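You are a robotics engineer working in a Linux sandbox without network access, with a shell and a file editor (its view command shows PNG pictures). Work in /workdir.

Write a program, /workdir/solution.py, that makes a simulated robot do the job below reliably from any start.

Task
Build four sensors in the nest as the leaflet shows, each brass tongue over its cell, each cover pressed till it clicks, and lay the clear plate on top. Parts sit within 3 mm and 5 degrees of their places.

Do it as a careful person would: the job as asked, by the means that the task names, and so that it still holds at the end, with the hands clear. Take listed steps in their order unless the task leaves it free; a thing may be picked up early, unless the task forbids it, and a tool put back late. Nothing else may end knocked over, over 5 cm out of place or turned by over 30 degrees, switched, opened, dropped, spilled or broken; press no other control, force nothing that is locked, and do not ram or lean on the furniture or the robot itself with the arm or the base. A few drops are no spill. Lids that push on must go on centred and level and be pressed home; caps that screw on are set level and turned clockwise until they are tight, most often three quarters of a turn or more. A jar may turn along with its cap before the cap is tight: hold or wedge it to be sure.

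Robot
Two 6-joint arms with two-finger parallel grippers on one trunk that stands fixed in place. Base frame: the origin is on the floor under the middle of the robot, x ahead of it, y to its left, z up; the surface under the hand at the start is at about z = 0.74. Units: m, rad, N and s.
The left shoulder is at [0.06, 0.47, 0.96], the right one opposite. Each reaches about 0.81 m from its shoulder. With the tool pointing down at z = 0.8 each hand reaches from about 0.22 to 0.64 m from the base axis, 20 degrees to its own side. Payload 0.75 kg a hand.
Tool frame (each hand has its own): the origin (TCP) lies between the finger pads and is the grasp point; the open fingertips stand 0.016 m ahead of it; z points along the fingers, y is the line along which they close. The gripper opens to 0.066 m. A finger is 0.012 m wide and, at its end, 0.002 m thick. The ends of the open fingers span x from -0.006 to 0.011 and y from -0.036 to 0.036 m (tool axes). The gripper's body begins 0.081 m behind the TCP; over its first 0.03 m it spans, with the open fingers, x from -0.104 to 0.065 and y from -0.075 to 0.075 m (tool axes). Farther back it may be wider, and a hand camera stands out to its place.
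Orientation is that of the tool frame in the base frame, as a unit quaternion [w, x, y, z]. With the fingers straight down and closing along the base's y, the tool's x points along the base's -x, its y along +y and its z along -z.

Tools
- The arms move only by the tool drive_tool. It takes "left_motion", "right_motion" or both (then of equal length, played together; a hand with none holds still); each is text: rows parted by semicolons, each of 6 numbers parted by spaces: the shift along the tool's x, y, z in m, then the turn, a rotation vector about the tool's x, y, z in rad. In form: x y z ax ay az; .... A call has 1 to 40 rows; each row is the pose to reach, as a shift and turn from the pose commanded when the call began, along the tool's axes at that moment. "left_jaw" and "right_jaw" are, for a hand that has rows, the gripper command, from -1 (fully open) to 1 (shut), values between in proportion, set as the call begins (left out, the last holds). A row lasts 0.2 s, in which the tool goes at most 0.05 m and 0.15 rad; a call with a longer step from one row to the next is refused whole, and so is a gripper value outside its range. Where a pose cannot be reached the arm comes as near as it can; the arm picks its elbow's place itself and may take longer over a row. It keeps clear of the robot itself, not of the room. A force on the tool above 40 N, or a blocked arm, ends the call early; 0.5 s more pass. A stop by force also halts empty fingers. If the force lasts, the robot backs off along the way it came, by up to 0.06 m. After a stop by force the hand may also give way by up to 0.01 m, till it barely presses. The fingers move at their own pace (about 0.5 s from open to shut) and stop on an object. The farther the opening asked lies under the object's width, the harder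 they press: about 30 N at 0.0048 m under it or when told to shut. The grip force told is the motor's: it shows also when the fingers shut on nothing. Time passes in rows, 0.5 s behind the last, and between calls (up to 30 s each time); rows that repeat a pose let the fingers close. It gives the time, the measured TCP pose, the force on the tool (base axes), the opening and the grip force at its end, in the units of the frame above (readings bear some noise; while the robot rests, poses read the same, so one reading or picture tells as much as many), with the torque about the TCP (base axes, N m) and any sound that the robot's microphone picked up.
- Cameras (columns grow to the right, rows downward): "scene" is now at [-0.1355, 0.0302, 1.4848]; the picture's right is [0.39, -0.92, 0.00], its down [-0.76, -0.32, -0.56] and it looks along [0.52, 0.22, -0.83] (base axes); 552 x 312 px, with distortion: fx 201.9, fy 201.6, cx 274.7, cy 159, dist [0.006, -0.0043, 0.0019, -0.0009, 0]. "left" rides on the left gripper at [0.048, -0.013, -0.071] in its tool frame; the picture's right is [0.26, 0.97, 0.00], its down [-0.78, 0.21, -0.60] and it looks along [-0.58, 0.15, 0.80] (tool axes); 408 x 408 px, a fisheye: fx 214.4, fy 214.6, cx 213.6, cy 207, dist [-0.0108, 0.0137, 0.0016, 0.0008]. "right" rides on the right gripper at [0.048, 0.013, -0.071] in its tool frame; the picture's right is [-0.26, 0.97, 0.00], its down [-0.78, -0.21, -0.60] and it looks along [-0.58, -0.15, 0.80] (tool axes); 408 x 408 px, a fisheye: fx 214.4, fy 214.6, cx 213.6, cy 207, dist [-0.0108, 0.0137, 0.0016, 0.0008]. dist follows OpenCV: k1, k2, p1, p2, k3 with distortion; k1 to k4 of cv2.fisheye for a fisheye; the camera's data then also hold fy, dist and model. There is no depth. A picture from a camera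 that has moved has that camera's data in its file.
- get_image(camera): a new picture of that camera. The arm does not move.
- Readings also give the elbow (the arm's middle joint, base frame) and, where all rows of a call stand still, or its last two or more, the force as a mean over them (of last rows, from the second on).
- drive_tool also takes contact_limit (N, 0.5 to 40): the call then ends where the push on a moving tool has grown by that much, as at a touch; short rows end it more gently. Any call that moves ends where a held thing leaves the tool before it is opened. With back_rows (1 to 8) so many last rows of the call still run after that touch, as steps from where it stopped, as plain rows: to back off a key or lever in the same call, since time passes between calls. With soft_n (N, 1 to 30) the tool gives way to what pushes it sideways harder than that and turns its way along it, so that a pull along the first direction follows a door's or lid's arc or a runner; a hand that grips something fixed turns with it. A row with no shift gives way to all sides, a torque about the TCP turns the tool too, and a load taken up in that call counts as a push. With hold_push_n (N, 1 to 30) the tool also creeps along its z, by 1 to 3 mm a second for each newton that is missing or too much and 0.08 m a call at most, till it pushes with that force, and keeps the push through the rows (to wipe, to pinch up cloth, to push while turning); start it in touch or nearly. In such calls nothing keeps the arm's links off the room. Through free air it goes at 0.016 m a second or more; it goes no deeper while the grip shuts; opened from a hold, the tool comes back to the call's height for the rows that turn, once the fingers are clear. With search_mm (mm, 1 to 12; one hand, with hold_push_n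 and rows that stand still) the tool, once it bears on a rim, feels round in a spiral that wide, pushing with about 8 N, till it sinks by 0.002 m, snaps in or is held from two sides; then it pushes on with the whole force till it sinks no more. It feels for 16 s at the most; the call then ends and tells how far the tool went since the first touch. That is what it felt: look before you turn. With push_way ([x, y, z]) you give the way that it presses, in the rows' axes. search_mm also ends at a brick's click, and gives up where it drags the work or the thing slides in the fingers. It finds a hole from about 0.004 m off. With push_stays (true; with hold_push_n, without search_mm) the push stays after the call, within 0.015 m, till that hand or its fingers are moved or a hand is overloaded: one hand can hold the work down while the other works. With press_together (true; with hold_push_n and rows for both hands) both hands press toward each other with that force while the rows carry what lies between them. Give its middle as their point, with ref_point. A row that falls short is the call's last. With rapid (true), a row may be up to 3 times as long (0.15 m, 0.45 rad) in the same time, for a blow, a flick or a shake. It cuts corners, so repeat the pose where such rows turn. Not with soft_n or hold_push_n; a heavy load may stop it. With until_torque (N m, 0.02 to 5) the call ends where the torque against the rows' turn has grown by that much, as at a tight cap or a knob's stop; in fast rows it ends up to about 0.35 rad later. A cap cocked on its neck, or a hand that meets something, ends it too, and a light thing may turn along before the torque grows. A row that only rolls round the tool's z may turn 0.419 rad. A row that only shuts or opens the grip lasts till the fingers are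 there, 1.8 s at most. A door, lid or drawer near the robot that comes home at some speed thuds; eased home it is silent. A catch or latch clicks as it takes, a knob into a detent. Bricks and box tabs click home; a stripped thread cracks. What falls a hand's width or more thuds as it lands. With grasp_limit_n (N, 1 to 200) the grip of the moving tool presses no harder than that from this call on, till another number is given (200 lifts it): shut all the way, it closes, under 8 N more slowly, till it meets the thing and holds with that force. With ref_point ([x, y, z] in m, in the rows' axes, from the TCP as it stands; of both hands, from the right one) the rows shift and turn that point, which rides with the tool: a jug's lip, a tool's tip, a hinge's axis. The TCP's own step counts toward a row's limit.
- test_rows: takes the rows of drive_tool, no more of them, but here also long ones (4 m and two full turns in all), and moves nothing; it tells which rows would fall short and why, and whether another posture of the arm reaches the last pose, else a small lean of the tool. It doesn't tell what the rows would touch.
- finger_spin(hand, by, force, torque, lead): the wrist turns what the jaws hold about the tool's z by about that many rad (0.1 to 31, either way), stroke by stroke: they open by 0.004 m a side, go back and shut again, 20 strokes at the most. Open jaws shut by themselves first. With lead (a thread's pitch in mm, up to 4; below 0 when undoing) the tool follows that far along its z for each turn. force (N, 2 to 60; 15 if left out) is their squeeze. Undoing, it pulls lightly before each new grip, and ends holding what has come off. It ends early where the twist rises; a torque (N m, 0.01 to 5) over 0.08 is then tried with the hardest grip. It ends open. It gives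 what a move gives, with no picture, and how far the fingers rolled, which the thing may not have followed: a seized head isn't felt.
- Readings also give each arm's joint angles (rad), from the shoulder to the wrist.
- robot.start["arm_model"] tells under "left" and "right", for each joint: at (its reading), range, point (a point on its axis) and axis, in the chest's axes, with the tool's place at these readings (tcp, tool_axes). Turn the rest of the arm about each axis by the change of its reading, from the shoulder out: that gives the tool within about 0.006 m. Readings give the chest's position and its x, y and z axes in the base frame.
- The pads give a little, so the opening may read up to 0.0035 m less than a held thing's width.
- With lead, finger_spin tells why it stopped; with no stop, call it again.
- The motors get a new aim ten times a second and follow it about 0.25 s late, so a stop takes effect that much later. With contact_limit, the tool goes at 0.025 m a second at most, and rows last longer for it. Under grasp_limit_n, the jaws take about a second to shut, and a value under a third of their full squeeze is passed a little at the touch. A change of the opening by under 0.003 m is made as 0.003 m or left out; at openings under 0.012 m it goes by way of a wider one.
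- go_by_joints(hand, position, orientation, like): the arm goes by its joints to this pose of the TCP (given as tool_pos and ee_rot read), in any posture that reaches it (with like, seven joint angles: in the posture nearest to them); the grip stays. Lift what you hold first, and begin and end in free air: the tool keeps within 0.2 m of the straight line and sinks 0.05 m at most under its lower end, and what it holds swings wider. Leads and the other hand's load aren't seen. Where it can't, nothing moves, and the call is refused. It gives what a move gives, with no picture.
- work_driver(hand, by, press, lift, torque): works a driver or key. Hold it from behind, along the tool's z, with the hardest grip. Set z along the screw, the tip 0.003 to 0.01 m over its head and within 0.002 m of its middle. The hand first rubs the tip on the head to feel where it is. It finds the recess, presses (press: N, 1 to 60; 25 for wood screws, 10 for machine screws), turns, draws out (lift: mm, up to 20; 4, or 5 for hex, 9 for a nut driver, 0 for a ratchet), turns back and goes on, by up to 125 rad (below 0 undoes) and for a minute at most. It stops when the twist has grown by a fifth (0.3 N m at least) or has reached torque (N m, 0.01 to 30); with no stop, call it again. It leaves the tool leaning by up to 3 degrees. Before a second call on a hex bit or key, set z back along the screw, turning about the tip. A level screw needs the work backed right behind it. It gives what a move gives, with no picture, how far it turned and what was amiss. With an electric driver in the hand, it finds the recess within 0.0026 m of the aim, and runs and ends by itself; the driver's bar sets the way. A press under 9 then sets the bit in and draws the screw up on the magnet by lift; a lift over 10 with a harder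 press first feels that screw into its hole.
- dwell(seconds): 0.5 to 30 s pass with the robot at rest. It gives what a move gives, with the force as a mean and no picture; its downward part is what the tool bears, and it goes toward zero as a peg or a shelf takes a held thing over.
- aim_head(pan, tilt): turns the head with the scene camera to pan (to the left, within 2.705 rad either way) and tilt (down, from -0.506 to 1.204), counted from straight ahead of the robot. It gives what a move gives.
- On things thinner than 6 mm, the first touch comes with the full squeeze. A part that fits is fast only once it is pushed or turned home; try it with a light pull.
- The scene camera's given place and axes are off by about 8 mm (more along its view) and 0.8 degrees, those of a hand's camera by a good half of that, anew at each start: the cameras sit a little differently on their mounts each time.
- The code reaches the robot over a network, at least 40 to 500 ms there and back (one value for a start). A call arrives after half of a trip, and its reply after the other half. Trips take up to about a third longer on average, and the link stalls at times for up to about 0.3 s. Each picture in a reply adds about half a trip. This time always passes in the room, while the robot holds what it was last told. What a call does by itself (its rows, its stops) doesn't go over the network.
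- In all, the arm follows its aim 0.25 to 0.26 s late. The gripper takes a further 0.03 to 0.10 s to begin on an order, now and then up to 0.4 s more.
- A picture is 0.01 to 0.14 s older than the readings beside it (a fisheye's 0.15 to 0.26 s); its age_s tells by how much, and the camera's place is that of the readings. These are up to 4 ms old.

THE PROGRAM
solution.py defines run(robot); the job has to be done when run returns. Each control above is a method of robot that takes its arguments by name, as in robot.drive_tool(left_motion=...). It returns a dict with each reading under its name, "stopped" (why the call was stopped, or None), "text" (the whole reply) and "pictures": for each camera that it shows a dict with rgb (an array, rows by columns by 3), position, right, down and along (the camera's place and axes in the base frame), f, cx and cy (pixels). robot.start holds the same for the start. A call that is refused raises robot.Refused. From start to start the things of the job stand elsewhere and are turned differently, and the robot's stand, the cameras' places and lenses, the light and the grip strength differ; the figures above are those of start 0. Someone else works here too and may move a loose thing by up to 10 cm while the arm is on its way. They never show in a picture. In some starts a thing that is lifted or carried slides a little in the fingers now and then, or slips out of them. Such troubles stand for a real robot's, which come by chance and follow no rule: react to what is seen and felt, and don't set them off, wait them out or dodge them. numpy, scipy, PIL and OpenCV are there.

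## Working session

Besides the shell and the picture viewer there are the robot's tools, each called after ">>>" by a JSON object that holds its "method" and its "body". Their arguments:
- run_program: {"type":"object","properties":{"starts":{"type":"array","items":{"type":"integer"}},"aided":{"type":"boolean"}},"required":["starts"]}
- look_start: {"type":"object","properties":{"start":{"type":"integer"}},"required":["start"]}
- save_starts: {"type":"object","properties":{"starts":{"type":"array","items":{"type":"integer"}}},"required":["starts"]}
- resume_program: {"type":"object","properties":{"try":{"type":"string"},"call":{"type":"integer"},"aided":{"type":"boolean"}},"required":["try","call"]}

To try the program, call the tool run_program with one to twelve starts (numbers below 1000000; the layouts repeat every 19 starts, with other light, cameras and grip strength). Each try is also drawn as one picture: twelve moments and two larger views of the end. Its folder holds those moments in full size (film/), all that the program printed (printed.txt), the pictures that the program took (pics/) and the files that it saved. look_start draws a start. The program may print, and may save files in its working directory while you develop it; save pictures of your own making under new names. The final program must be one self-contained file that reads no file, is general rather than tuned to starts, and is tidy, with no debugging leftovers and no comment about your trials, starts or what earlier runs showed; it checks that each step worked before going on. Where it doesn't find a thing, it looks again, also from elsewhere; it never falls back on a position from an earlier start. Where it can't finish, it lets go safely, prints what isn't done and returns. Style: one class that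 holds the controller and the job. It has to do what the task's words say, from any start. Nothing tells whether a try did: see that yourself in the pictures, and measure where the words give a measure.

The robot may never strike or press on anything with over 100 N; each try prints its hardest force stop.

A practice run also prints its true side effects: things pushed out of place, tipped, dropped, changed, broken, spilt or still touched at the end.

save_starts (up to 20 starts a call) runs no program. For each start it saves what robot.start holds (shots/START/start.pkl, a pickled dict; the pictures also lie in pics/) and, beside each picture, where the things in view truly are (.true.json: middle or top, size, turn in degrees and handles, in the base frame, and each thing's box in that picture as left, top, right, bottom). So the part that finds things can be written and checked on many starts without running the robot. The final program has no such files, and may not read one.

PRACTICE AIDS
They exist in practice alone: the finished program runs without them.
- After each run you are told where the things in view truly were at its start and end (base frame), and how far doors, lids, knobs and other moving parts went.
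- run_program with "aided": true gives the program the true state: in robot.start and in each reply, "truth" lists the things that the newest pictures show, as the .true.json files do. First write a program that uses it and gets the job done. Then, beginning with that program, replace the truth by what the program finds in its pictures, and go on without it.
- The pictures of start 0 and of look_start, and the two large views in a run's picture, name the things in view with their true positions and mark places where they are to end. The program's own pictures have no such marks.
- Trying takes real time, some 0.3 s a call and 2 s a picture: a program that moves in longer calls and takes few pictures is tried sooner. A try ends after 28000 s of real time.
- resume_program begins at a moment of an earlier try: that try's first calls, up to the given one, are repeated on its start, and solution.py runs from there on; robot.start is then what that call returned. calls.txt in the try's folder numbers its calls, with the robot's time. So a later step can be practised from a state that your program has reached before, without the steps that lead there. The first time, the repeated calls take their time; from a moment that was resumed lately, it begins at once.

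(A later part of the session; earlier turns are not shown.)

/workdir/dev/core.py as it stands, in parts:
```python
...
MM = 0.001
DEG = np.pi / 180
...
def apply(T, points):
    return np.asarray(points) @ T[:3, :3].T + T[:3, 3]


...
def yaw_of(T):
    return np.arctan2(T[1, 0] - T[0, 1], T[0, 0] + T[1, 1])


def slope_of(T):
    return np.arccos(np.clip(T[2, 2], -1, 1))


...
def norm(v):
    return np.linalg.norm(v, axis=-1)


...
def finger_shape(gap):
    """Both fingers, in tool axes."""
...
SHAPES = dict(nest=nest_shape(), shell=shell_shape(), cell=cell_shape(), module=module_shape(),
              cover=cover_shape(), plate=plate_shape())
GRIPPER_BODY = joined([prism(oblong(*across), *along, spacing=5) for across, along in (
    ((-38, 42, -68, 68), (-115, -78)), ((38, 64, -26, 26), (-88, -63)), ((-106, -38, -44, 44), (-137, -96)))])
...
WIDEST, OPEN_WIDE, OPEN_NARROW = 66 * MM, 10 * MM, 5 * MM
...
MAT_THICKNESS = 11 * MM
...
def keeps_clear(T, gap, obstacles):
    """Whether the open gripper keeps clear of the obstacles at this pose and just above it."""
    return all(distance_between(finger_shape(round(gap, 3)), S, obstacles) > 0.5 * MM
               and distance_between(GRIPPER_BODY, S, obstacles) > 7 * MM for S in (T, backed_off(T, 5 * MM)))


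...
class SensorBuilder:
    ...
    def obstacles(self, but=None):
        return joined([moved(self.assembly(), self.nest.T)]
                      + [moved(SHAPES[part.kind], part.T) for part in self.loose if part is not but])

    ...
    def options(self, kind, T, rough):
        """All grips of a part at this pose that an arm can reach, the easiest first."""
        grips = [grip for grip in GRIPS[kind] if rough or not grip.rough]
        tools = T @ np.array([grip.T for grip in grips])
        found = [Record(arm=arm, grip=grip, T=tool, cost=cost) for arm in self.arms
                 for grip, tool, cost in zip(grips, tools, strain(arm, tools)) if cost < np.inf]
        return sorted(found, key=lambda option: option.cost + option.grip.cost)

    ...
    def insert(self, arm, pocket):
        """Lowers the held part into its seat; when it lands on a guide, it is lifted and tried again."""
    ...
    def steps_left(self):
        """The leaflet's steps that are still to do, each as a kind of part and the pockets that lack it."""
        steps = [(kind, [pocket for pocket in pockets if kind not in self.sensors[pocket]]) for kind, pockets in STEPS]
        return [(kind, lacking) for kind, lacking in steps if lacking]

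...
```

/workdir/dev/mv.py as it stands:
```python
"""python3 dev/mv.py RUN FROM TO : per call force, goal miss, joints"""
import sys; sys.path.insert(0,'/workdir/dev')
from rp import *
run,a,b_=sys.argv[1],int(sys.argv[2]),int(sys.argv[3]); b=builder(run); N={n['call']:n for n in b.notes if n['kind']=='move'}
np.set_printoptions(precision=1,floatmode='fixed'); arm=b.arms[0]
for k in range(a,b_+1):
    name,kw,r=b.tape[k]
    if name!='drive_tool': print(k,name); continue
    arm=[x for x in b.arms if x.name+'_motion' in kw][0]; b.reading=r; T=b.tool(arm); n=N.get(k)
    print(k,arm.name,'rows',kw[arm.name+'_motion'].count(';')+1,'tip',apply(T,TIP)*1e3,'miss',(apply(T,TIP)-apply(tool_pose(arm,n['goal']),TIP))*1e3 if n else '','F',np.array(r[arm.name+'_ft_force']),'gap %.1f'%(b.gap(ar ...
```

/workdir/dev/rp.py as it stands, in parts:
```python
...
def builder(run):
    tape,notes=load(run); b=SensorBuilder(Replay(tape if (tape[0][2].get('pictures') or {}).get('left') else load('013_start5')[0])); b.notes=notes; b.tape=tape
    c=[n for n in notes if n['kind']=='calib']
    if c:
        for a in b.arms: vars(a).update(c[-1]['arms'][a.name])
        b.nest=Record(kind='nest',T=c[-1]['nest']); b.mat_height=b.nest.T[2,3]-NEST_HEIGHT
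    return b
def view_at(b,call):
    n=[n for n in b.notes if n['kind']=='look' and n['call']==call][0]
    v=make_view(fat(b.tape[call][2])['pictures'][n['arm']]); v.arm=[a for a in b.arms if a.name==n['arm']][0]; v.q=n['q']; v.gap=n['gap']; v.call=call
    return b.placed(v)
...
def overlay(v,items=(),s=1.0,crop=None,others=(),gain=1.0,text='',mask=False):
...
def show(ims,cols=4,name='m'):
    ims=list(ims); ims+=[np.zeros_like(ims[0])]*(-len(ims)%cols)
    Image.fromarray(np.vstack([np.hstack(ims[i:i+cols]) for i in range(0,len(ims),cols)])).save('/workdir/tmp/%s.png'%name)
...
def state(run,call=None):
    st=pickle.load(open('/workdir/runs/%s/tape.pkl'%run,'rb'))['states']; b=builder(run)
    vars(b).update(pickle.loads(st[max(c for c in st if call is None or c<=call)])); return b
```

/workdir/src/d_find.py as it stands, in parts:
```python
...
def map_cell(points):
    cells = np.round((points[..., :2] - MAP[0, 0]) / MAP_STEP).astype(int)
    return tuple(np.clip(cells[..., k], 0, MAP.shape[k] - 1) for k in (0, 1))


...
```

>>> {"method": "run_program", "body": {"starts": [12,14,15,16,17,18,3,8,10], "aided": true}}

```text
start 12: the program ran to its end; ended at 1553 s after 767 calls; force stops 0; side effects: none; picture: runs/022_start12/film.png
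truly, at the start (base frame, m): sensor nest middle [0.449, 0.075, 0.779], turned 92.0 degrees; sensor shell middle [0.353, 0.258, 0.763], turned -93.0 degrees; button cell middle [0.44, -0.119, 0.761], turned -89.0 degrees; radio module middle [0.301, 0.005, 0.755], turned 44.0 degrees; sensor shell middle [0.35, 0.369, 0.763], turned -90.0 degrees; button cell middle [0.441, -0.177, 0.761], turned -89.0 degrees; radio module middle [0.336, -0.225, 0.755], turned -92.0 degrees; sensor shell middle [0.454, 0.28, 0.763], turned 179.0 degrees; button cell middle [0.443, -0.235, 0.761], turned -89.0 degrees; radio module middle [0.378, -0.095, 0.755], turned 129.0 degrees; sensor shell middle [0.453, 0.387, 0.763], turned -176.0 degrees; button cell middle [0.444, -0.293, 0.761], turned -89.0 degrees; radio module middle [0.323, -0.322, 0.755], turned -146.0 degrees; weight plate middle [0.566, 0.329, 0.776], turned -89.0 degrees; snap cover middle [0.521, -0.132, 0.757], turned 128.0 degrees; snap cover middle [0.518, -0.257, 0.757], turned -89.0 degrees
truly, at the end (base frame, m): sensor nest middle [0.449, 0.075, 0.779], turned 92.0 degrees; sensor shell middle [0.5, 0.124, 0.777], turned -88.0 degrees; sensor shell middle [0.504, 0.03, 0.777], turned -88.0 degrees; sensor shell middle [0.397, 0.025, 0.777], turned 92.0 degrees; sensor shell middle [0.393, 0.12, 0.777], turned 92.0 degrees; button cell middle [0.415, 0.103, 0.777], turned 138.0 degrees; radio module middle [0.413, 0.129, 0.779], turned 92.0 degrees; weight plate middle [0.566, 0.329, 0.776], turned -89.0 degrees; snap cover middle [0.48, 0.123, 0.779], turned 92.0 degrees; snap cover middle [0.417, 0.026, 0.779], turned 92.0 degrees; snap cover middle [0.614, 0.055, 0.757], turned -89.0 degrees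; snap cover middle [0.484, 0.029, 0.779], turned -88.0 degrees
Stopping: a part can't be found or can't be brought to its place.
Not done: cover in pocket 3, plate.
real 1507 s cpu 243

start 14: the program ran to its end; ended at 1142 s after 635 calls; force stops 0; side effects: none; picture: runs/022_start14/film.png
truly, at the start (base frame, m): sensor nest middle [0.46, -0.064, 0.779], turned -91.0 degrees; sensor shell middle [0.336, 0.194, 0.763], turned -70.0 degrees; button cell middle [0.433, -0.239, 0.761], turned -91.0 degrees; radio module middle [0.294, -0.254, 0.755], turned -29.0 degrees; sensor shell middle [0.322, 0.024, 0.763], turned -95.0 degrees; button cell middle [0.432, -0.297, 0.761], turned -91.0 degrees; radio module middle [0.297, -0.309, 0.755], turned 0.0 degrees; sensor shell middle [0.441, 0.137, 0.763], turned -14.0 degrees; button cell middle [0.432, -0.355, 0.761], turned -91.0 degrees; radio module middle [0.387, -0.319, 0.755], turned -175.0 degrees; sensor shell middle [0.466, 0.299, 0.763], turned 144.0 degrees; button cell middle [0.431, -0.413, 0.761], turned -91.0 degrees; radio module middle [0.35, -0.166, 0.755], turned -91.0 degrees; weight plate middle [0.572, 0.205, 0.776], turned -91.0 degrees; snap cover middle [0.329, -0.459, 0.757], turned 8.0 degrees; snap cover middle [0.507, -0.38, 0.757], turned -91.0 degrees
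truly, at the end (base frame, m): sensor nest middle [0.46, -0.064, 0.779], turned -90.0 degrees; sensor shell middle [0.407, -0.016, 0.777], turned 90.0 degrees; sensor shell middle [0.512, -0.112, 0.777], turned -90.0 degrees; sensor shell middle [0.405, -0.111, 0.777], turned 90.0 degrees; sensor shell middle [0.514, -0.017, 0.777], turned -90.0 degrees; weight plate middle [0.459, -0.064, 0.803], turned -91.0 degrees; snap cover middle [0.426, -0.111, 0.779], turned 89.0 degrees; snap cover middle [0.492, -0.112, 0.779], turned -91.0 degrees; snap cover middle [0.493, -0.017, 0.779], turned -90.0 degrees; snap cover middle [0.428, -0.016, 0.779], turned -91.0 degrees
Four sensors are built and the plate lies on top.
real 1200 s cpu 136

start 15: the program ran to its end; ended at 1283 s after 673 calls; force stops 0; side effects: none; picture: runs/022_start15/film.png
truly, at the start (base frame, m): sensor nest middle [0.462, -0.037, 0.779], turned -91.0 degrees; sensor shell middle [0.362, 0.168, 0.763], turned -95.0 degrees; button cell middle [0.433, -0.212, 0.761], turned -91.0 degrees; radio module middle [0.588, -0.225, 0.755], turned -96.0 degrees; sensor shell middle [0.479, 0.298, 0.763], turned -180.0 degrees; button cell middle [0.432, -0.27, 0.761], turned -91.0 degrees; radio module middle [0.343, -0.169, 0.755], turned -95.0 degrees; sensor shell middle [0.483, 0.177, 0.763], turned -176.0 degrees; button cell middle [0.431, -0.328, 0.761], turned -91.0 degrees; radio module middle [0.317, -0.349, 0.755], turned -140.0 degrees; sensor shell middle [0.312, 0.078, 0.763], turned 180.0 degrees; button cell middle [0.43, -0.386, 0.761], turned -91.0 degrees; radio module middle [0.302, -0.399, 0.755], turned 11.0 degrees; weight plate middle [0.578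, 0.23, 0.776], turned -91.0 degrees; snap cover middle [0.508, -0.243, 0.757], turned -91.0 degrees; snap cover middle [0.505, -0.353, 0.757], turned -91.0 degrees
truly, at the end (base frame, m): sensor nest middle [0.462, -0.037, 0.779], turned -91.0 degrees; sensor shell middle [0.408, -0.083, 0.777], turned 89.0 degrees; sensor shell middle [0.41, 0.011, 0.777], turned 89.0 degrees; sensor shell middle [0.514, -0.085, 0.777], turned -91.0 degrees; sensor shell middle [0.517, 0.009, 0.777], turned -91.0 degrees; weight plate middle [0.463, -0.037, 0.803], turned -91.0 degrees; snap cover middle [0.428, -0.083, 0.779], turned -91.0 degrees; snap cover middle [0.493, -0.085, 0.779], turned -91.0 degrees; snap cover middle [0.496, 0.009, 0.779], turned -91.0 degrees; snap cover middle [0.43, 0.011, 0.779], turned 89.0 degrees
Setback: a cover is not where it was.
Four sensors are built and the plate lies on top.
real 1347 s cpu 164

start 16: the program ran to its end; ended at 1363 s after 756 calls; force stops 0; side effects: none; picture: runs/022_start16/film.png
truly, at the start (base frame, m): sensor nest middle [0.457, -0.057, 0.779], turned -90.0 degrees; sensor shell middle [0.333, 0.133, 0.763], turned -28.0 degrees; button cell middle [0.433, -0.232, 0.761], turned -90.0 degrees; radio module middle [0.454, -0.465, 0.75], turned 6.0 degrees; sensor shell middle [0.321, 0.333, 0.763], turned 97.0 degrees; button cell middle [0.433, -0.29, 0.761], turned -90.0 degrees; radio module middle [0.329, -0.257, 0.755], turned 152.0 degrees; sensor shell middle [0.455, 0.141, 0.763], turned -21.0 degrees; button cell middle [0.433, -0.348, 0.761], turned -90.0 degrees; radio module middle [0.36, -0.428, 0.755], turned 50.0 degrees; sensor shell middle [0.451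, 0.287, 0.763], turned 111.0 degrees; button cell middle [0.434, -0.406, 0.761], turned -90.0 degrees; radio module middle [0.294, -0.385, 0.755], turned 11.0 degrees; weight plate middle [0.565, 0.214, 0.776], turned -90.0 degrees; snap cover middle [0.508, -0.261, 0.757], turned -90.0 degrees; snap cover middle [0.508, -0.371, 0.757], turned -90.0 degrees
truly, at the end (base frame, m): sensor nest middle [0.456, -0.057, 0.779], turned -90.0 degrees; sensor shell middle [0.403, -0.01, 0.777], turned 90.0 degrees; sensor shell middle [0.403, -0.104, 0.777], turned 90.0 degrees; sensor shell middle [0.51, -0.104, 0.777], turned -90.0 degrees; sensor shell middle [0.51, -0.009, 0.777], turned -90.0 degrees; weight plate middle [0.456, -0.057, 0.803], turned -89.0 degrees; snap cover middle [0.489, -0.009, 0.779], turned 90.0 degrees; snap cover middle [0.423, -0.104, 0.779], turned -89.0 degrees; snap cover middle [0.423, -0.01, 0.779], turned 90.0 degrees; snap cover middle [0.489, -0.104, 0.779], turned -89.0 degrees
Setback: the fingers were held up.
Setback: the module needs another grip.
Setback: the fingers were held up.
Setback: the fingers were held up.
Setback: the fingers were held up.
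Setback: the fingers were held up.
Setback: the module needs another grip.
Four sensors are built and the plate lies on top.
real 1358 s cpu 172

start 17: the program ran to its end; ended at 1622 s after 790 calls; force stops 0; side effects: none; picture: runs/022_start17/film.png
truly, at the start (base frame, m): sensor nest middle [0.465, 0.04, 0.779], turned -90.0 degrees; sensor shell middle [0.36, 0.244, 0.763], turned -94.0 degrees; button cell middle [0.44, -0.135, 0.761], turned -90.0 degrees; radio module middle [0.441, 0.197, 0.755], turned 0.0 degrees; sensor shell middle [0.35, 0.414, 0.763], turned 141.0 degrees; button cell middle [0.44, -0.193, 0.761], turned -90.0 degrees; radio module middle [0.332, -0.068, 0.755], turned 152.0 degrees; sensor shell middle [0.317, 0.072, 0.763], turned -172.0 degrees; button cell middle [0.44, -0.251, 0.761], turned -90.0 degrees; radio module middle [0.316, -0.363, 0.755], turned 130.0 degrees; sensor shell middle [0.465, 0.357, 0.763], turned -85.0 degrees; button cell middle [0.44, -0.309, 0.761], turned -90.0 degrees; radio module middle [0.315, -0.184, 0.755], turned -105.0 degrees; weight plate middle [0.575, 0.31, 0.776], turned -90.0 degrees; snap cover middle [0.515, -0.165, 0.757], turned -90.0 degrees; snap cover middle [0.515, -0.275, 0.757], turned -90.0 degrees
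truly, at the end (base frame, m): sensor nest middle [0.465, 0.039, 0.779], turned -90.0 degrees; sensor shell middle [0.411, -0.008, 0.777], turned 90.0 degrees; sensor shell middle [0.412, 0.087, 0.777], turned 90.0 degrees; sensor shell middle [0.518, 0.086, 0.777], turned -90.0 degrees; sensor shell middle [0.518, -0.008, 0.777], turned -90.0 degrees; weight plate middle [0.464, 0.04, 0.803], turned 90.0 degrees; snap cover middle [0.432, 0.087, 0.779], turned -90.0 degrees; snap cover middle [0.431, -0.008, 0.779], turned 90.0 degrees; snap cover middle [0.497, 0.086, 0.779], turned 90.0 degrees; snap cover middle [0.498, -0.007, 0.779], turned -89.0 degrees
Setback: the module does not sit right.
Four sensors are built and the plate lies on top.
real 1604 s cpu 146

start 18: the program ran to its end; ended at 1160 s after 629 calls; force stops 0; side effects: none; picture: runs/022_start18/film.png
truly, at the start (base frame, m): sensor nest middle [0.438, -0.066, 0.779], turned 95.0 degrees; sensor shell middle [0.36, 0.144, 0.763], turned -94.0 degrees; button cell middle [0.44, -0.235, 0.761], turned -90.0 degrees; radio module middle [0.3, -0.114, 0.755], turned -21.0 degrees; sensor shell middle [0.376, 0.365, 0.753], turned 6.0 degrees; button cell middle [0.44, -0.293, 0.761], turned -90.0 degrees; radio module middle [0.367, -0.427, 0.755], turned -86.0 degrees; sensor shell middle [0.46, 0.147, 0.763], turned 75.0 degrees; button cell middle [0.44, -0.351, 0.761], turned -90.0 degrees; radio module middle [0.532, -0.245, 0.755], turned 112.0 degrees; sensor shell middle [0.465, 0.257, 0.763], turned -85.0 degrees; button cell middle [0.44, -0.409, 0.761], turned -90.0 degrees; radio module middle [0.313, -0.284, 0.755], turned 88.0 degrees; weight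 plate middle [0.575, 0.21, 0.776], turned -90.0 degrees; snap cover middle [0.601, -0.169, 0.757], turned -94.0 degrees; snap cover middle [0.515, -0.375, 0.757], turned -90.0 degrees
truly, at the end (base frame, m): sensor nest middle [0.438, -0.066, 0.779], turned 95.0 degrees; sensor shell middle [0.389, -0.118, 0.777], turned 95.0 degrees; sensor shell middle [0.495, -0.108, 0.777], turned -85.0 degrees; sensor shell middle [0.381, -0.024, 0.777], turned 95.0 degrees; sensor shell middle [0.487, -0.015, 0.777], turned -85.0 degrees; weight plate middle [0.437, -0.066, 0.803], turned -85.0 degrees; snap cover middle [0.475, -0.11, 0.779], turned -86.0 degrees; snap cover middle [0.466, -0.017, 0.779], turned 95.0 degrees; snap cover middle [0.402, -0.022, 0.779], turned -86.0 degrees; snap cover middle [0.409, -0.116, 0.779], turned -84.0 degrees
Setback: a cover is not where it was.
Four sensors are built and the plate lies on top.
real 1241 s cpu 142

start 3: the program ran to its end; ended at 1883 s after 755 calls; force stops 0; side effects: none; picture: runs/022_start3/film.png
truly, at the start (base frame, m): sensor nest middle [0.465, 0.04, 0.779], turned -90.0 degrees; sensor shell middle [0.331, 0.251, 0.763], turned -94.0 degrees; button cell middle [0.44, -0.135, 0.761], turned -90.0 degrees; radio module middle [0.542, -0.107, 0.755], turned 7.0 degrees; sensor shell middle [0.333, 0.35, 0.763], turned -171.0 degrees; button cell middle [0.44, -0.193, 0.761], turned -90.0 degrees; radio module middle [0.298, 0.097, 0.755], turned 138.0 degrees; sensor shell middle [0.465, 0.246, 0.763], turned -88.0 degrees; button cell middle [0.44, -0.251, 0.761], turned -90.0 degrees; radio module middle [0.342, -0.358, 0.755], turned -9.0 degrees; sensor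 shell middle [0.465, 0.357, 0.763], turned -85.0 degrees; button cell middle [0.44, -0.309, 0.761], turned -90.0 degrees; radio module middle [0.469, -0.368, 0.75], turned 23.0 degrees; weight plate middle [0.575, 0.31, 0.776], turned -90.0 degrees; snap cover middle [0.313, -0.031, 0.757], turned 176.0 degrees; snap cover middle [0.515, -0.275, 0.757], turned -90.0 degrees
truly, at the end (base frame, m): sensor nest middle [0.464, 0.04, 0.779], turned -90.0 degrees; sensor shell middle [0.411, -0.008, 0.777], turned 90.0 degrees; button cell middle [0.497, 0.103, 0.777], turned 131.0 degrees; sensor shell middle [0.41, 0.087, 0.777], turned 90.0 degrees; radio module middle [0.496, 0.079, 0.779], turned -90.0 degrees; sensor shell middle [0.518, -0.007, 0.777], turned -90.0 degrees; sensor shell middle [0.517, 0.086, 0.777], turned -90.0 degrees; weight plate middle [0.575, 0.31, 0.776], turned -90.0 degrees; snap cover middle [0.431, 0.087, 0.779], turned 90.0 degrees; snap cover middle [0.432, -0.008, 0.779], turned 90.0 degrees; snap cover middle [0.61, -0.129, 0.757], turned 108.0 degrees; snap cover middle [0.497, -0.007, 0.779], turned -90.0 degrees
Setback: a module is not where it was.
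Stopping: a part can't be found or can't be brought to its place.
Not done: cover in pocket 4, plate.
real 1732 s cpu 263

start 8: the program ran to its end; ended at 1736 s after 854 calls; force stops 0; side effects: none; picture: runs/022_start8/film.png
truly, at the start (base frame, m): sensor nest middle [0.515, -0.01, 0.779], turned -90.0 degrees; sensor shell middle [0.41, 0.194, 0.763], turned -94.0 degrees; button cell middle [0.49, -0.185, 0.761], turned -90.0 degrees; radio module middle [0.647, -0.101, 0.755], turned -23.0 degrees; sensor shell middle [0.42, 0.304, 0.763], turned 7.0 degrees; button cell middle [0.49, -0.243, 0.761], turned -90.0 degrees; radio module middle [0.433, -0.264, 0.755], turned -4.0 degrees; sensor shell middle [0.515, 0.196, 0.763], turned -88.0 degrees; button cell middle [0.49, -0.301, 0.761], turned -90.0 degrees; radio module middle [0.403, -0.419, 0.749], turned 32.0 degrees; sensor shell middle [0.515, 0.307, 0.763], turned -85.0 degrees; button cell middle [0.49, -0.359, 0.761], turned -90.0 degrees; radio module middle [0.362, -0.296, 0.755], turned 155.0 degrees; weight plate middle [0.625, 0.26, 0.776], turned -90.0 degrees; snap cover middle [0.505, -0.419, 0.754], turned 3.0 degrees; snap cover middle [0.544, -0.337, 0.757], turned -110.0 degrees
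truly, at the end (base frame, m): sensor nest middle [0.485, 0.003, 0.779], turned -89.0 degrees; sensor shell middle [0.432, -0.046, 0.777], turned 91.0 degrees; sensor shell middle [0.431, 0.049, 0.777], turned 91.0 degrees; sensor shell middle [0.539, -0.044, 0.777], turned -89.0 degrees; sensor shell middle [0.538, 0.051, 0.777], turned -89.0 degrees; weight plate middle [0.486, 0.003, 0.803], turned -89.0 degrees; snap cover middle [0.452, -0.045, 0.779], turned 91.0 degrees; snap cover middle [0.518, 0.051, 0.779], turned -89.0 degrees; snap cover middle [0.451, 0.049, 0.779], turned -88.0 degrees; snap cover middle [0.518, -0.044, 0.779], turned -89.0 degrees
Setback: the module needs another grip.
Setback: the module's seat is out of this grip's reach.
Setback: a cover is not where it was.
Four sensors are built and the plate lies on top.
real 1650 s cpu 161

start 10: the program ran to its end; ended at 1407 s after 768 calls; force stops 0; side effects: none; picture: runs/022_start10/film.png
truly, at the start (base frame, m): sensor nest middle [0.515, -0.11, 0.779], turned -90.0 degrees; sensor shell middle [0.41, 0.094, 0.763], turned -94.0 degrees; button cell middle [0.49, -0.285, 0.761], turned -90.0 degrees; radio module middle [0.39, 0.016, 0.755], turned -134.0 degrees; sensor shell middle [0.41, 0.205, 0.763], turned -91.0 degrees; button cell middle [0.49, -0.343, 0.761], turned -90.0 degrees; radio module middle [0.368, -0.056, 0.755], turned -60.0 degrees; sensor shell middle [0.515, 0.096, 0.763], turned -88.0 degrees; button cell middle [0.49, -0.401, 0.761], turned -90.0 degrees; radio module middle [0.636, -0.221, 0.755], turned -169.0 degrees; sensor shell middle [0.513, 0.226, 0.763], turned 33.0 degrees; button cell middle [0.49, -0.459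, 0.761], turned -90.0 degrees; radio module middle [0.413, -0.486, 0.755], turned -136.0 degrees; weight plate middle [0.625, 0.16, 0.776], turned -90.0 degrees; snap cover middle [0.565, -0.315, 0.757], turned -90.0 degrees; snap cover middle [0.565, -0.425, 0.757], turned -90.0 degrees
truly, at the end (base frame, m): sensor nest middle [0.515, -0.11, 0.779], turned -90.0 degrees; sensor shell middle [0.569, -0.157, 0.777], turned -90.0 degrees; sensor shell middle [0.462, -0.063, 0.777], turned 90.0 degrees; sensor shell middle [0.462, -0.158, 0.777], turned 90.0 degrees; sensor shell middle [0.568, -0.063, 0.777], turned -90.0 degrees; weight plate middle [0.515, -0.109, 0.803], turned -90.0 degrees; snap cover middle [0.483, -0.158, 0.779], turned -91.0 degrees; snap cover middle [0.549, -0.157, 0.779], turned 90.0 degrees; snap cover middle [0.548, -0.063, 0.779], turned 90.0 degrees; snap cover middle [0.483, -0.063, 0.779], turned -90.0 degrees
Four sensors are built and the plate lies on top.
real 1388 s cpu 140
```

```bash
cd /workdir; cat > dev/twhy.py <<'E'
"""python3 dev/twhy.py RUN:CALL : why grips are refused"""
import sys,collections; sys.path.insert(0,'/workdir/dev')
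from rp import *
for a in sys.argv[1:]:
    run,c=a.split(':'); b=state(run,int(c)); kind=b.steps_left()[0][0]
    for part in b.loose:
        if part.kind!=kind: continue
        ob=b.obstacles(); C=collections.Counter(); over=[]
        for o in b.options(kind,part.T,True):
            gap=o.grip.width+OPEN_NARROW; T=o.T
            points, body = apply(T, finger_shape(round(gap, 3)).at), apply(T, GRIPPER_BODY.at)
            floor = [b.mat_height - MAT_THICKNESS * ~b.mat[map_cell(p)] for p in (points, body)]
            x=(body[:, 0] - 0.4 * (body[:, 2] - b.mat_height)).max()-b.far_edge; over.append(x)
            why=('ffloor',)*bool((points[:, 2] - floor[0]).min() < -3 * MM)+('bfloor',)*bool((body[:, 2] - floor[1]).min() < 10 * MM)+('leaflet',)*bool(x>0)+('obst',)*(not keeps_clear(T,gap,ob))
            C[why]+=1
        print(a,kind,part.T[:3,3],'yaw %d'%(yaw_of(part.T)/DEG),'far edge %.3f'%b.far_edge,dict(C),'min over %.3f'%min(over,default=9))
E
python3 dev/twhy.py 022_start12:9999 022_start3:9999; for s in 16 17 8; do echo == $s; grep -E "PLAN|HELDUP|MISHAP|relocate|SEEK|FOUND|LAID|NESTAT" runs/022_start$s/log.txt | awk '$1>53' | grep -B4 -A1 MISHAP | cut -c1-140 | head -44; done
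```

```text
022_start12:9999 cover [0.6156 0.053  0.7469] yaw 90 far edge 0.647 {} min over 9.000
022_start3:9999 cover [ 0.6043 -0.1322  0.7459] yaw 107 far edge 0.637 {('leaflet', 'obst'): 1, ('bfloor', 'leaflet', 'obst'): 1, ('leaflet',): 2} min over 0.008
== 16
 489 PLAN module 2 right relay rough  lean -4 cost 8.7 [ 460.1 -460.2  744.4] slope 34
 492 relocate module 0.63 [  0.2   1.6   1.6 131.4 -24.8 -15.6]
 494 relocate module 0.62 [ 0.2  0.2  0.5 10.0 -5.0  2.6]
 498 HELDUP n=3 [ 0.4 -0.2  4.2  0.4 -0.1  3.9]
 500 MISHAP the fingers were held up gaps [65.8 36.5]
 500 PLAN module 2 right relay rough  lean -9 cost 9.2 [ 460.5 -460.0  747.2] slope 42
 504 relocate module 0.65 [   4.0   -3.4    1.6 -152.2 -193.5 -293.3]
 504 MISHAP the module needs another grip gaps [65.8 36.5]
 504 PLAN module 2 right    lean 10 cost 4.2 [ 464.5 -463.6  746.1] slope 33
 508 relocate module 0.59 [  0.9  -1.8   0.2   6.5 -12.0  -7.1]
 510 relocate module 0.54 [-0.0  0.2  0.8 -4.5 -2.8  2.3]
 513 HELDUP n=2 [ 0.2 -2.9  4.3  0.2 -3.1  4.6]
 515 MISHAP the fingers were held up gaps [65.8 32.8]
 515 PLAN module 2 right    lean -4 cost 4.6 [ 464.7 -465.7  746.0] slope 33
 519 relocate module 0.60 [ -1.9   0.5  -0.5 -19.1 -11.6  -3.2]
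 521 relocate module 0.53 [  0.2  -0.0   0.7  22.6 -27.4  -5.7]
 525 HELDUP n=3 [ 0.6 -2.6  3.3  0.5 -3.1  4.1]
 527 MISHAP the fingers were held up gaps [65.8 33.0]
 527 PLAN module 2 right    lean 5 cost 6.0 [ 463.1 -464.8  746.4] slope 33
 531 relocate module 0.59 [  1.3  -0.9  -0.4 -19.5  42.3   0.3]
 533 relocate module 0.54 [  0.5  -0.2   0.0 -16.0  12.8  -1.9]
 536 HELDUP n=2 [-1.1 -3.0  4.1 -1.3 -3.4  4.8]
 538 MISHAP the fingers were held up gaps [65.8 33.4]
 538 PLAN module 2 right    lean -9 cost 5.7 [ 464.5 -466.2  745.6] slope 31
 542 relocate module 0.20 [ -0.8  -0.5   0.4 -78.5  -2.7 110.7]
 544 relocate module 0.17 [ -0.4  -0.3  -0.9 -30.5  45.7  -1.3]
 548 HELDUP n=3 [ 0.9 -3.3  4.8  1.2 -2.6  3.4]
 550 MISHAP the fingers were held up gaps [65.8 33.4]
 550 PLAN module 2 right    lean 10 cost 4.0 [ 463.3 -466.3  744.8] slope 25
 554 relocate module 0.64 [   1.1   -4.7   -3.9 -418.2  -13.0    9.7]
 554 MISHAP the module needs another grip gaps [65.8 33.4]
 554 PLAN module 2 right relay rough  lean -9 cost 10.8 [ 463.7 -469.0  739.2] slope 1
== 17
 523 LAID module 1 views 1 score 0.61 excess 1.25 [   0.9   -0.2    1.0    0.3 -110.7  -13.0] TRUE z 0.3..11.3 tilt 5
 526 LAID module 1 views 2 score 0.62 excess 1.45 [   1.3   -0.2    1.3    2.9 -115.3  -11.7] TRUE z 0.3..11.3 tilt 5
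 528 LAID module 1 views 3 score 0.62 excess 1.65 [   1.6   -0.2    1.7    1.4 -119.0  -11.3] TRUE z 0.3..11.3 tilt 5
 530 LAID module 1 views 4 score 0.60 excess 1.70 [   1.6   -0.2    1.8   -3.9 -117.8  -10.7] TRUE z 0.3..11.3 tilt 5
 530 MISHAP the module does not sit right gaps [65.9 65.9]
 530 PLAN module 1 right    lean -29 cost 0.8 [496.9 -24.1 775.8] slope 7
== 8
 503 LAID module 3 views 1 score 0.63 excess 0.50 [ -0.3   0.8   0.4   6.2 -36.7  25.3] TRUE z 0.3..8.3 tilt 0
 506 LAID module 3 views 2 score 0.63 excess 0.68 [ -0.0   1.2   0.1  11.9 -30.9  22.1] TRUE z 0.3..8.3 tilt 0
 506 PLAN module 1 right    lean -14 cost 2.5 [ 398.3 -415.3  748.7] slope 41
 509 relocate module 0.66 [   2.5   -3.1   -1.1 -121.3   90.3 -260.4]
 509 MISHAP the module needs another grip gaps [65.8 32.8]
 509 PLAN module 1 right    lean -14 cost 2.6 [ 402.2 -415.3  747.3] slope 32
 513 relocate module 0.66 [  0.3  -0.7  -0.1 -68.3 -28.2   0.3]
 515 relocate module 0.56 [  0.2   0.1   0.1  55.2 -23.2  -3.1]
 525 MISHAP the module's seat is out of this grip's reach gaps [65.8 21.6]
 532 PLAN module 1 right    lean -19 cost 0.3 [ 408.4 -188.6  751.4] slope 0
--
 752 PLAN cover 2 right relay rough  lean -24 cost 8.5 [ 633.5 -186.7  749.4] slope 0
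 755 relocate cover 0.81 [ 1.6  3.9  0.4  9.0 -0.6 -0.2]
 757 relocate cover 0.80 [-0.1 -0.1  0.6  1.4  0.7 -1.7]
 771 PLAN cover 2 right    lean -19 cost 0.7 [ 579.1 -309.3  751.4] slope 0
 775 MISHAP a cover is not where it was gaps [65.8 43.9]
 775 SEEK cover [ 579.1 -309.3  751.4]
```

```bash
cd /workdir; python3 dev/mv.py 022_start16 509 515 | cut -c1-110; python3 dev/mv.py 022_start16 532 538 | cut -c1-110; cat > tmp/t13.py <<'E'
import sys; sys.path.insert(0,'/workdir/dev')
from rp import *
b=builder('022_start16'); print(b.mat_height); ims=[]
for c in (492,494,508,510,519,521,542,544):
    n=[n for n in b.notes if n['kind']=='fit' and n['how']=='relocate' and n['view']==c][0]; v=view_at(b,c)
    t=[t for t in b.tape[c][2].get('truth',[]) if 'module' in t['name']]; t=min(t,key=lambda t:norm(np.array(t['centre'])-n['T'][:3,3]))
    ims.append(overlay(v,[(SHAPES['module'],n['T'])],2.2,(n['T'][:3,3],68),text='%d fit %d true %d %s'%(c,slope_of(n['T'])/DEG,t['tilt'],t['foot_top_z']),gain=1.3))
    p=apply(n['T'],SHAPES['module'].at)[:,2]; print(c,p.min(),p.max())
show(ims)
E
python3 tmp/t13.py
```

```text
509 right rows 7 tip [ 464.4 -474.9  758.5] miss [ 1.1 -0.1 -0.4] F [-5.5  0.6  5.2] gap 32.5 q [-0.30  0.50  
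510 get_image
511 right rows 4 tip [ 465.0 -473.3  756.7] miss [ 1.8 -1.0  0.7] F [-4.4  0.8  4.6] gap 32.5 q [-0.30  0.50  
512 right rows 6 tip [ 465.7 -470.5  753.0] miss [ 1.8 -1.8  2.6] F [-10.3  -1.4  13.4] gap 32.4 q [-0.29  0.5
513 right rows 4 tip [ 466.3 -470.7  752.5] miss [ 2.0 -4.1  5.7] F [-12.6  -2.7  20.8] gap 32.0 q [-0.29  0.5
514 right rows 4 tip [ 466.9 -471.0  750.5] miss  F [-11.5  -2.0  12.3] gap 24.8 q [-0.29  0.52  2.12  1.22  0
515 right rows 4 tip [ 463.5 -478.2  764.1] miss [ 1.5 -0.1 -0.6] F [ 6.4  0.0 -7.1] gap 32.8 q [-0.31  0.48  
532 right rows 7 tip [ 463.4 -474.4  759.4] miss [ 1.7 -0.0  0.2] F [-5.9  0.2  3.0] gap 33.0 q [-0.30  0.51  
533 get_image
534 right rows 4 tip [ 464.7 -472.6  756.0] miss [ 3.2 -0.3  0.5] F [-2.3  0.5  3.6] gap 33.0 q [-0.29  0.52  
535 right rows 6 tip [ 463.6 -470.5  752.2] miss [ 1.9 -1.4  2.4] F [-7.0 -0.7 10.3] gap 32.9 q [-0.29  0.53  
536 right rows 4 tip [ 463.9 -470.8  751.9] miss [ 1.2 -3.8  5.5] F [-14.0  -2.3  19.8] gap 32.6 q [-0.29  0.5
537 right rows 4 tip [ 465.5 -470.7  750.1] miss  F [-8.4 -0.8 11.4] gap 24.2 q [-0.29  0.54  2.05  1.03  0.67
538 right rows 4 tip [ 462.6 -477.1  763.0] miss [ 1.5  0.3 -1.4] F [-0.7  2.0 -5.5] gap 33.4 q [-0.30  0.50  
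0.7505266329115176
492 0.7398480655146722 0.7584394590270834
494 0.7402387396342258 0.7590764086328561
508 0.7396715070034339 0.7560359675060657
510 0.7404248544830431 0.7567791762403608
519 0.7403321312663242 0.7565690567303721
521 0.740522635848572 0.757545387958607
542 0.7406937323804272 0.7560800104973735
544 0.7404367335565621 0.7546759513463219
```

View /workdir/tmp/m.png

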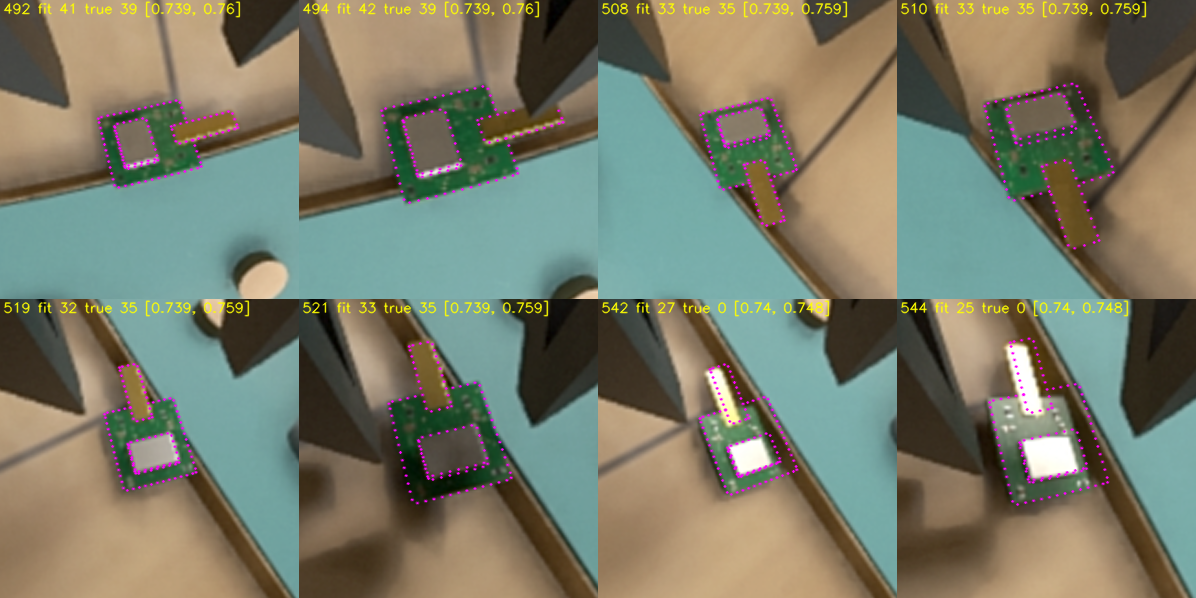

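```bash
cd /workdir && ls && ls src dev && wc -l src/*.py
```

```text
dev
pics
runs
shots
solution.py
src
start0
tmp
dev:
base.py
build.py
bun.py
core.py
downs.py
drift.py
ed.py
hooks.py
lint.py
mdl.py
mont.py
mv.py
reach.py
resume.py
rp.py
t1.py
t2.py
t3.py
t4.py
t5.py
t6.py
t7.py
t8.py
t9.py
tfind.py
tnest.py
tplan.py
twhy.py
v1.py
v10.py
v11.py
v12.py
v13.py
v14.py
v15.py
v16.py
v17.py
v18.py
v19.py
v2.py
v20.py
v21.py
v22.py
v23.py
v24.py
v25.py
v26.py
v27.py
v28.py
v3.py
v4.py
v5.py
v6.py
v7.py
v8.py
v9.py
vis0.py
vis1.py
wrap.py
x_descent.py
x_descent2.py
x_probe.py
x_resume.py
x_views.py

src:
a_geom.py
b_shape.py
c_vis.py
d_find.py
e_plan.py
f_ctl.py
g_job.py
  146 src/a_geom.py
  170 src/b_shape.py
  203 src/c_vis.py
  186 src/d_find.py
  187 src/e_plan.py
  312 src/f_ctl.py
  587 src/g_job.py
 1791 total
```

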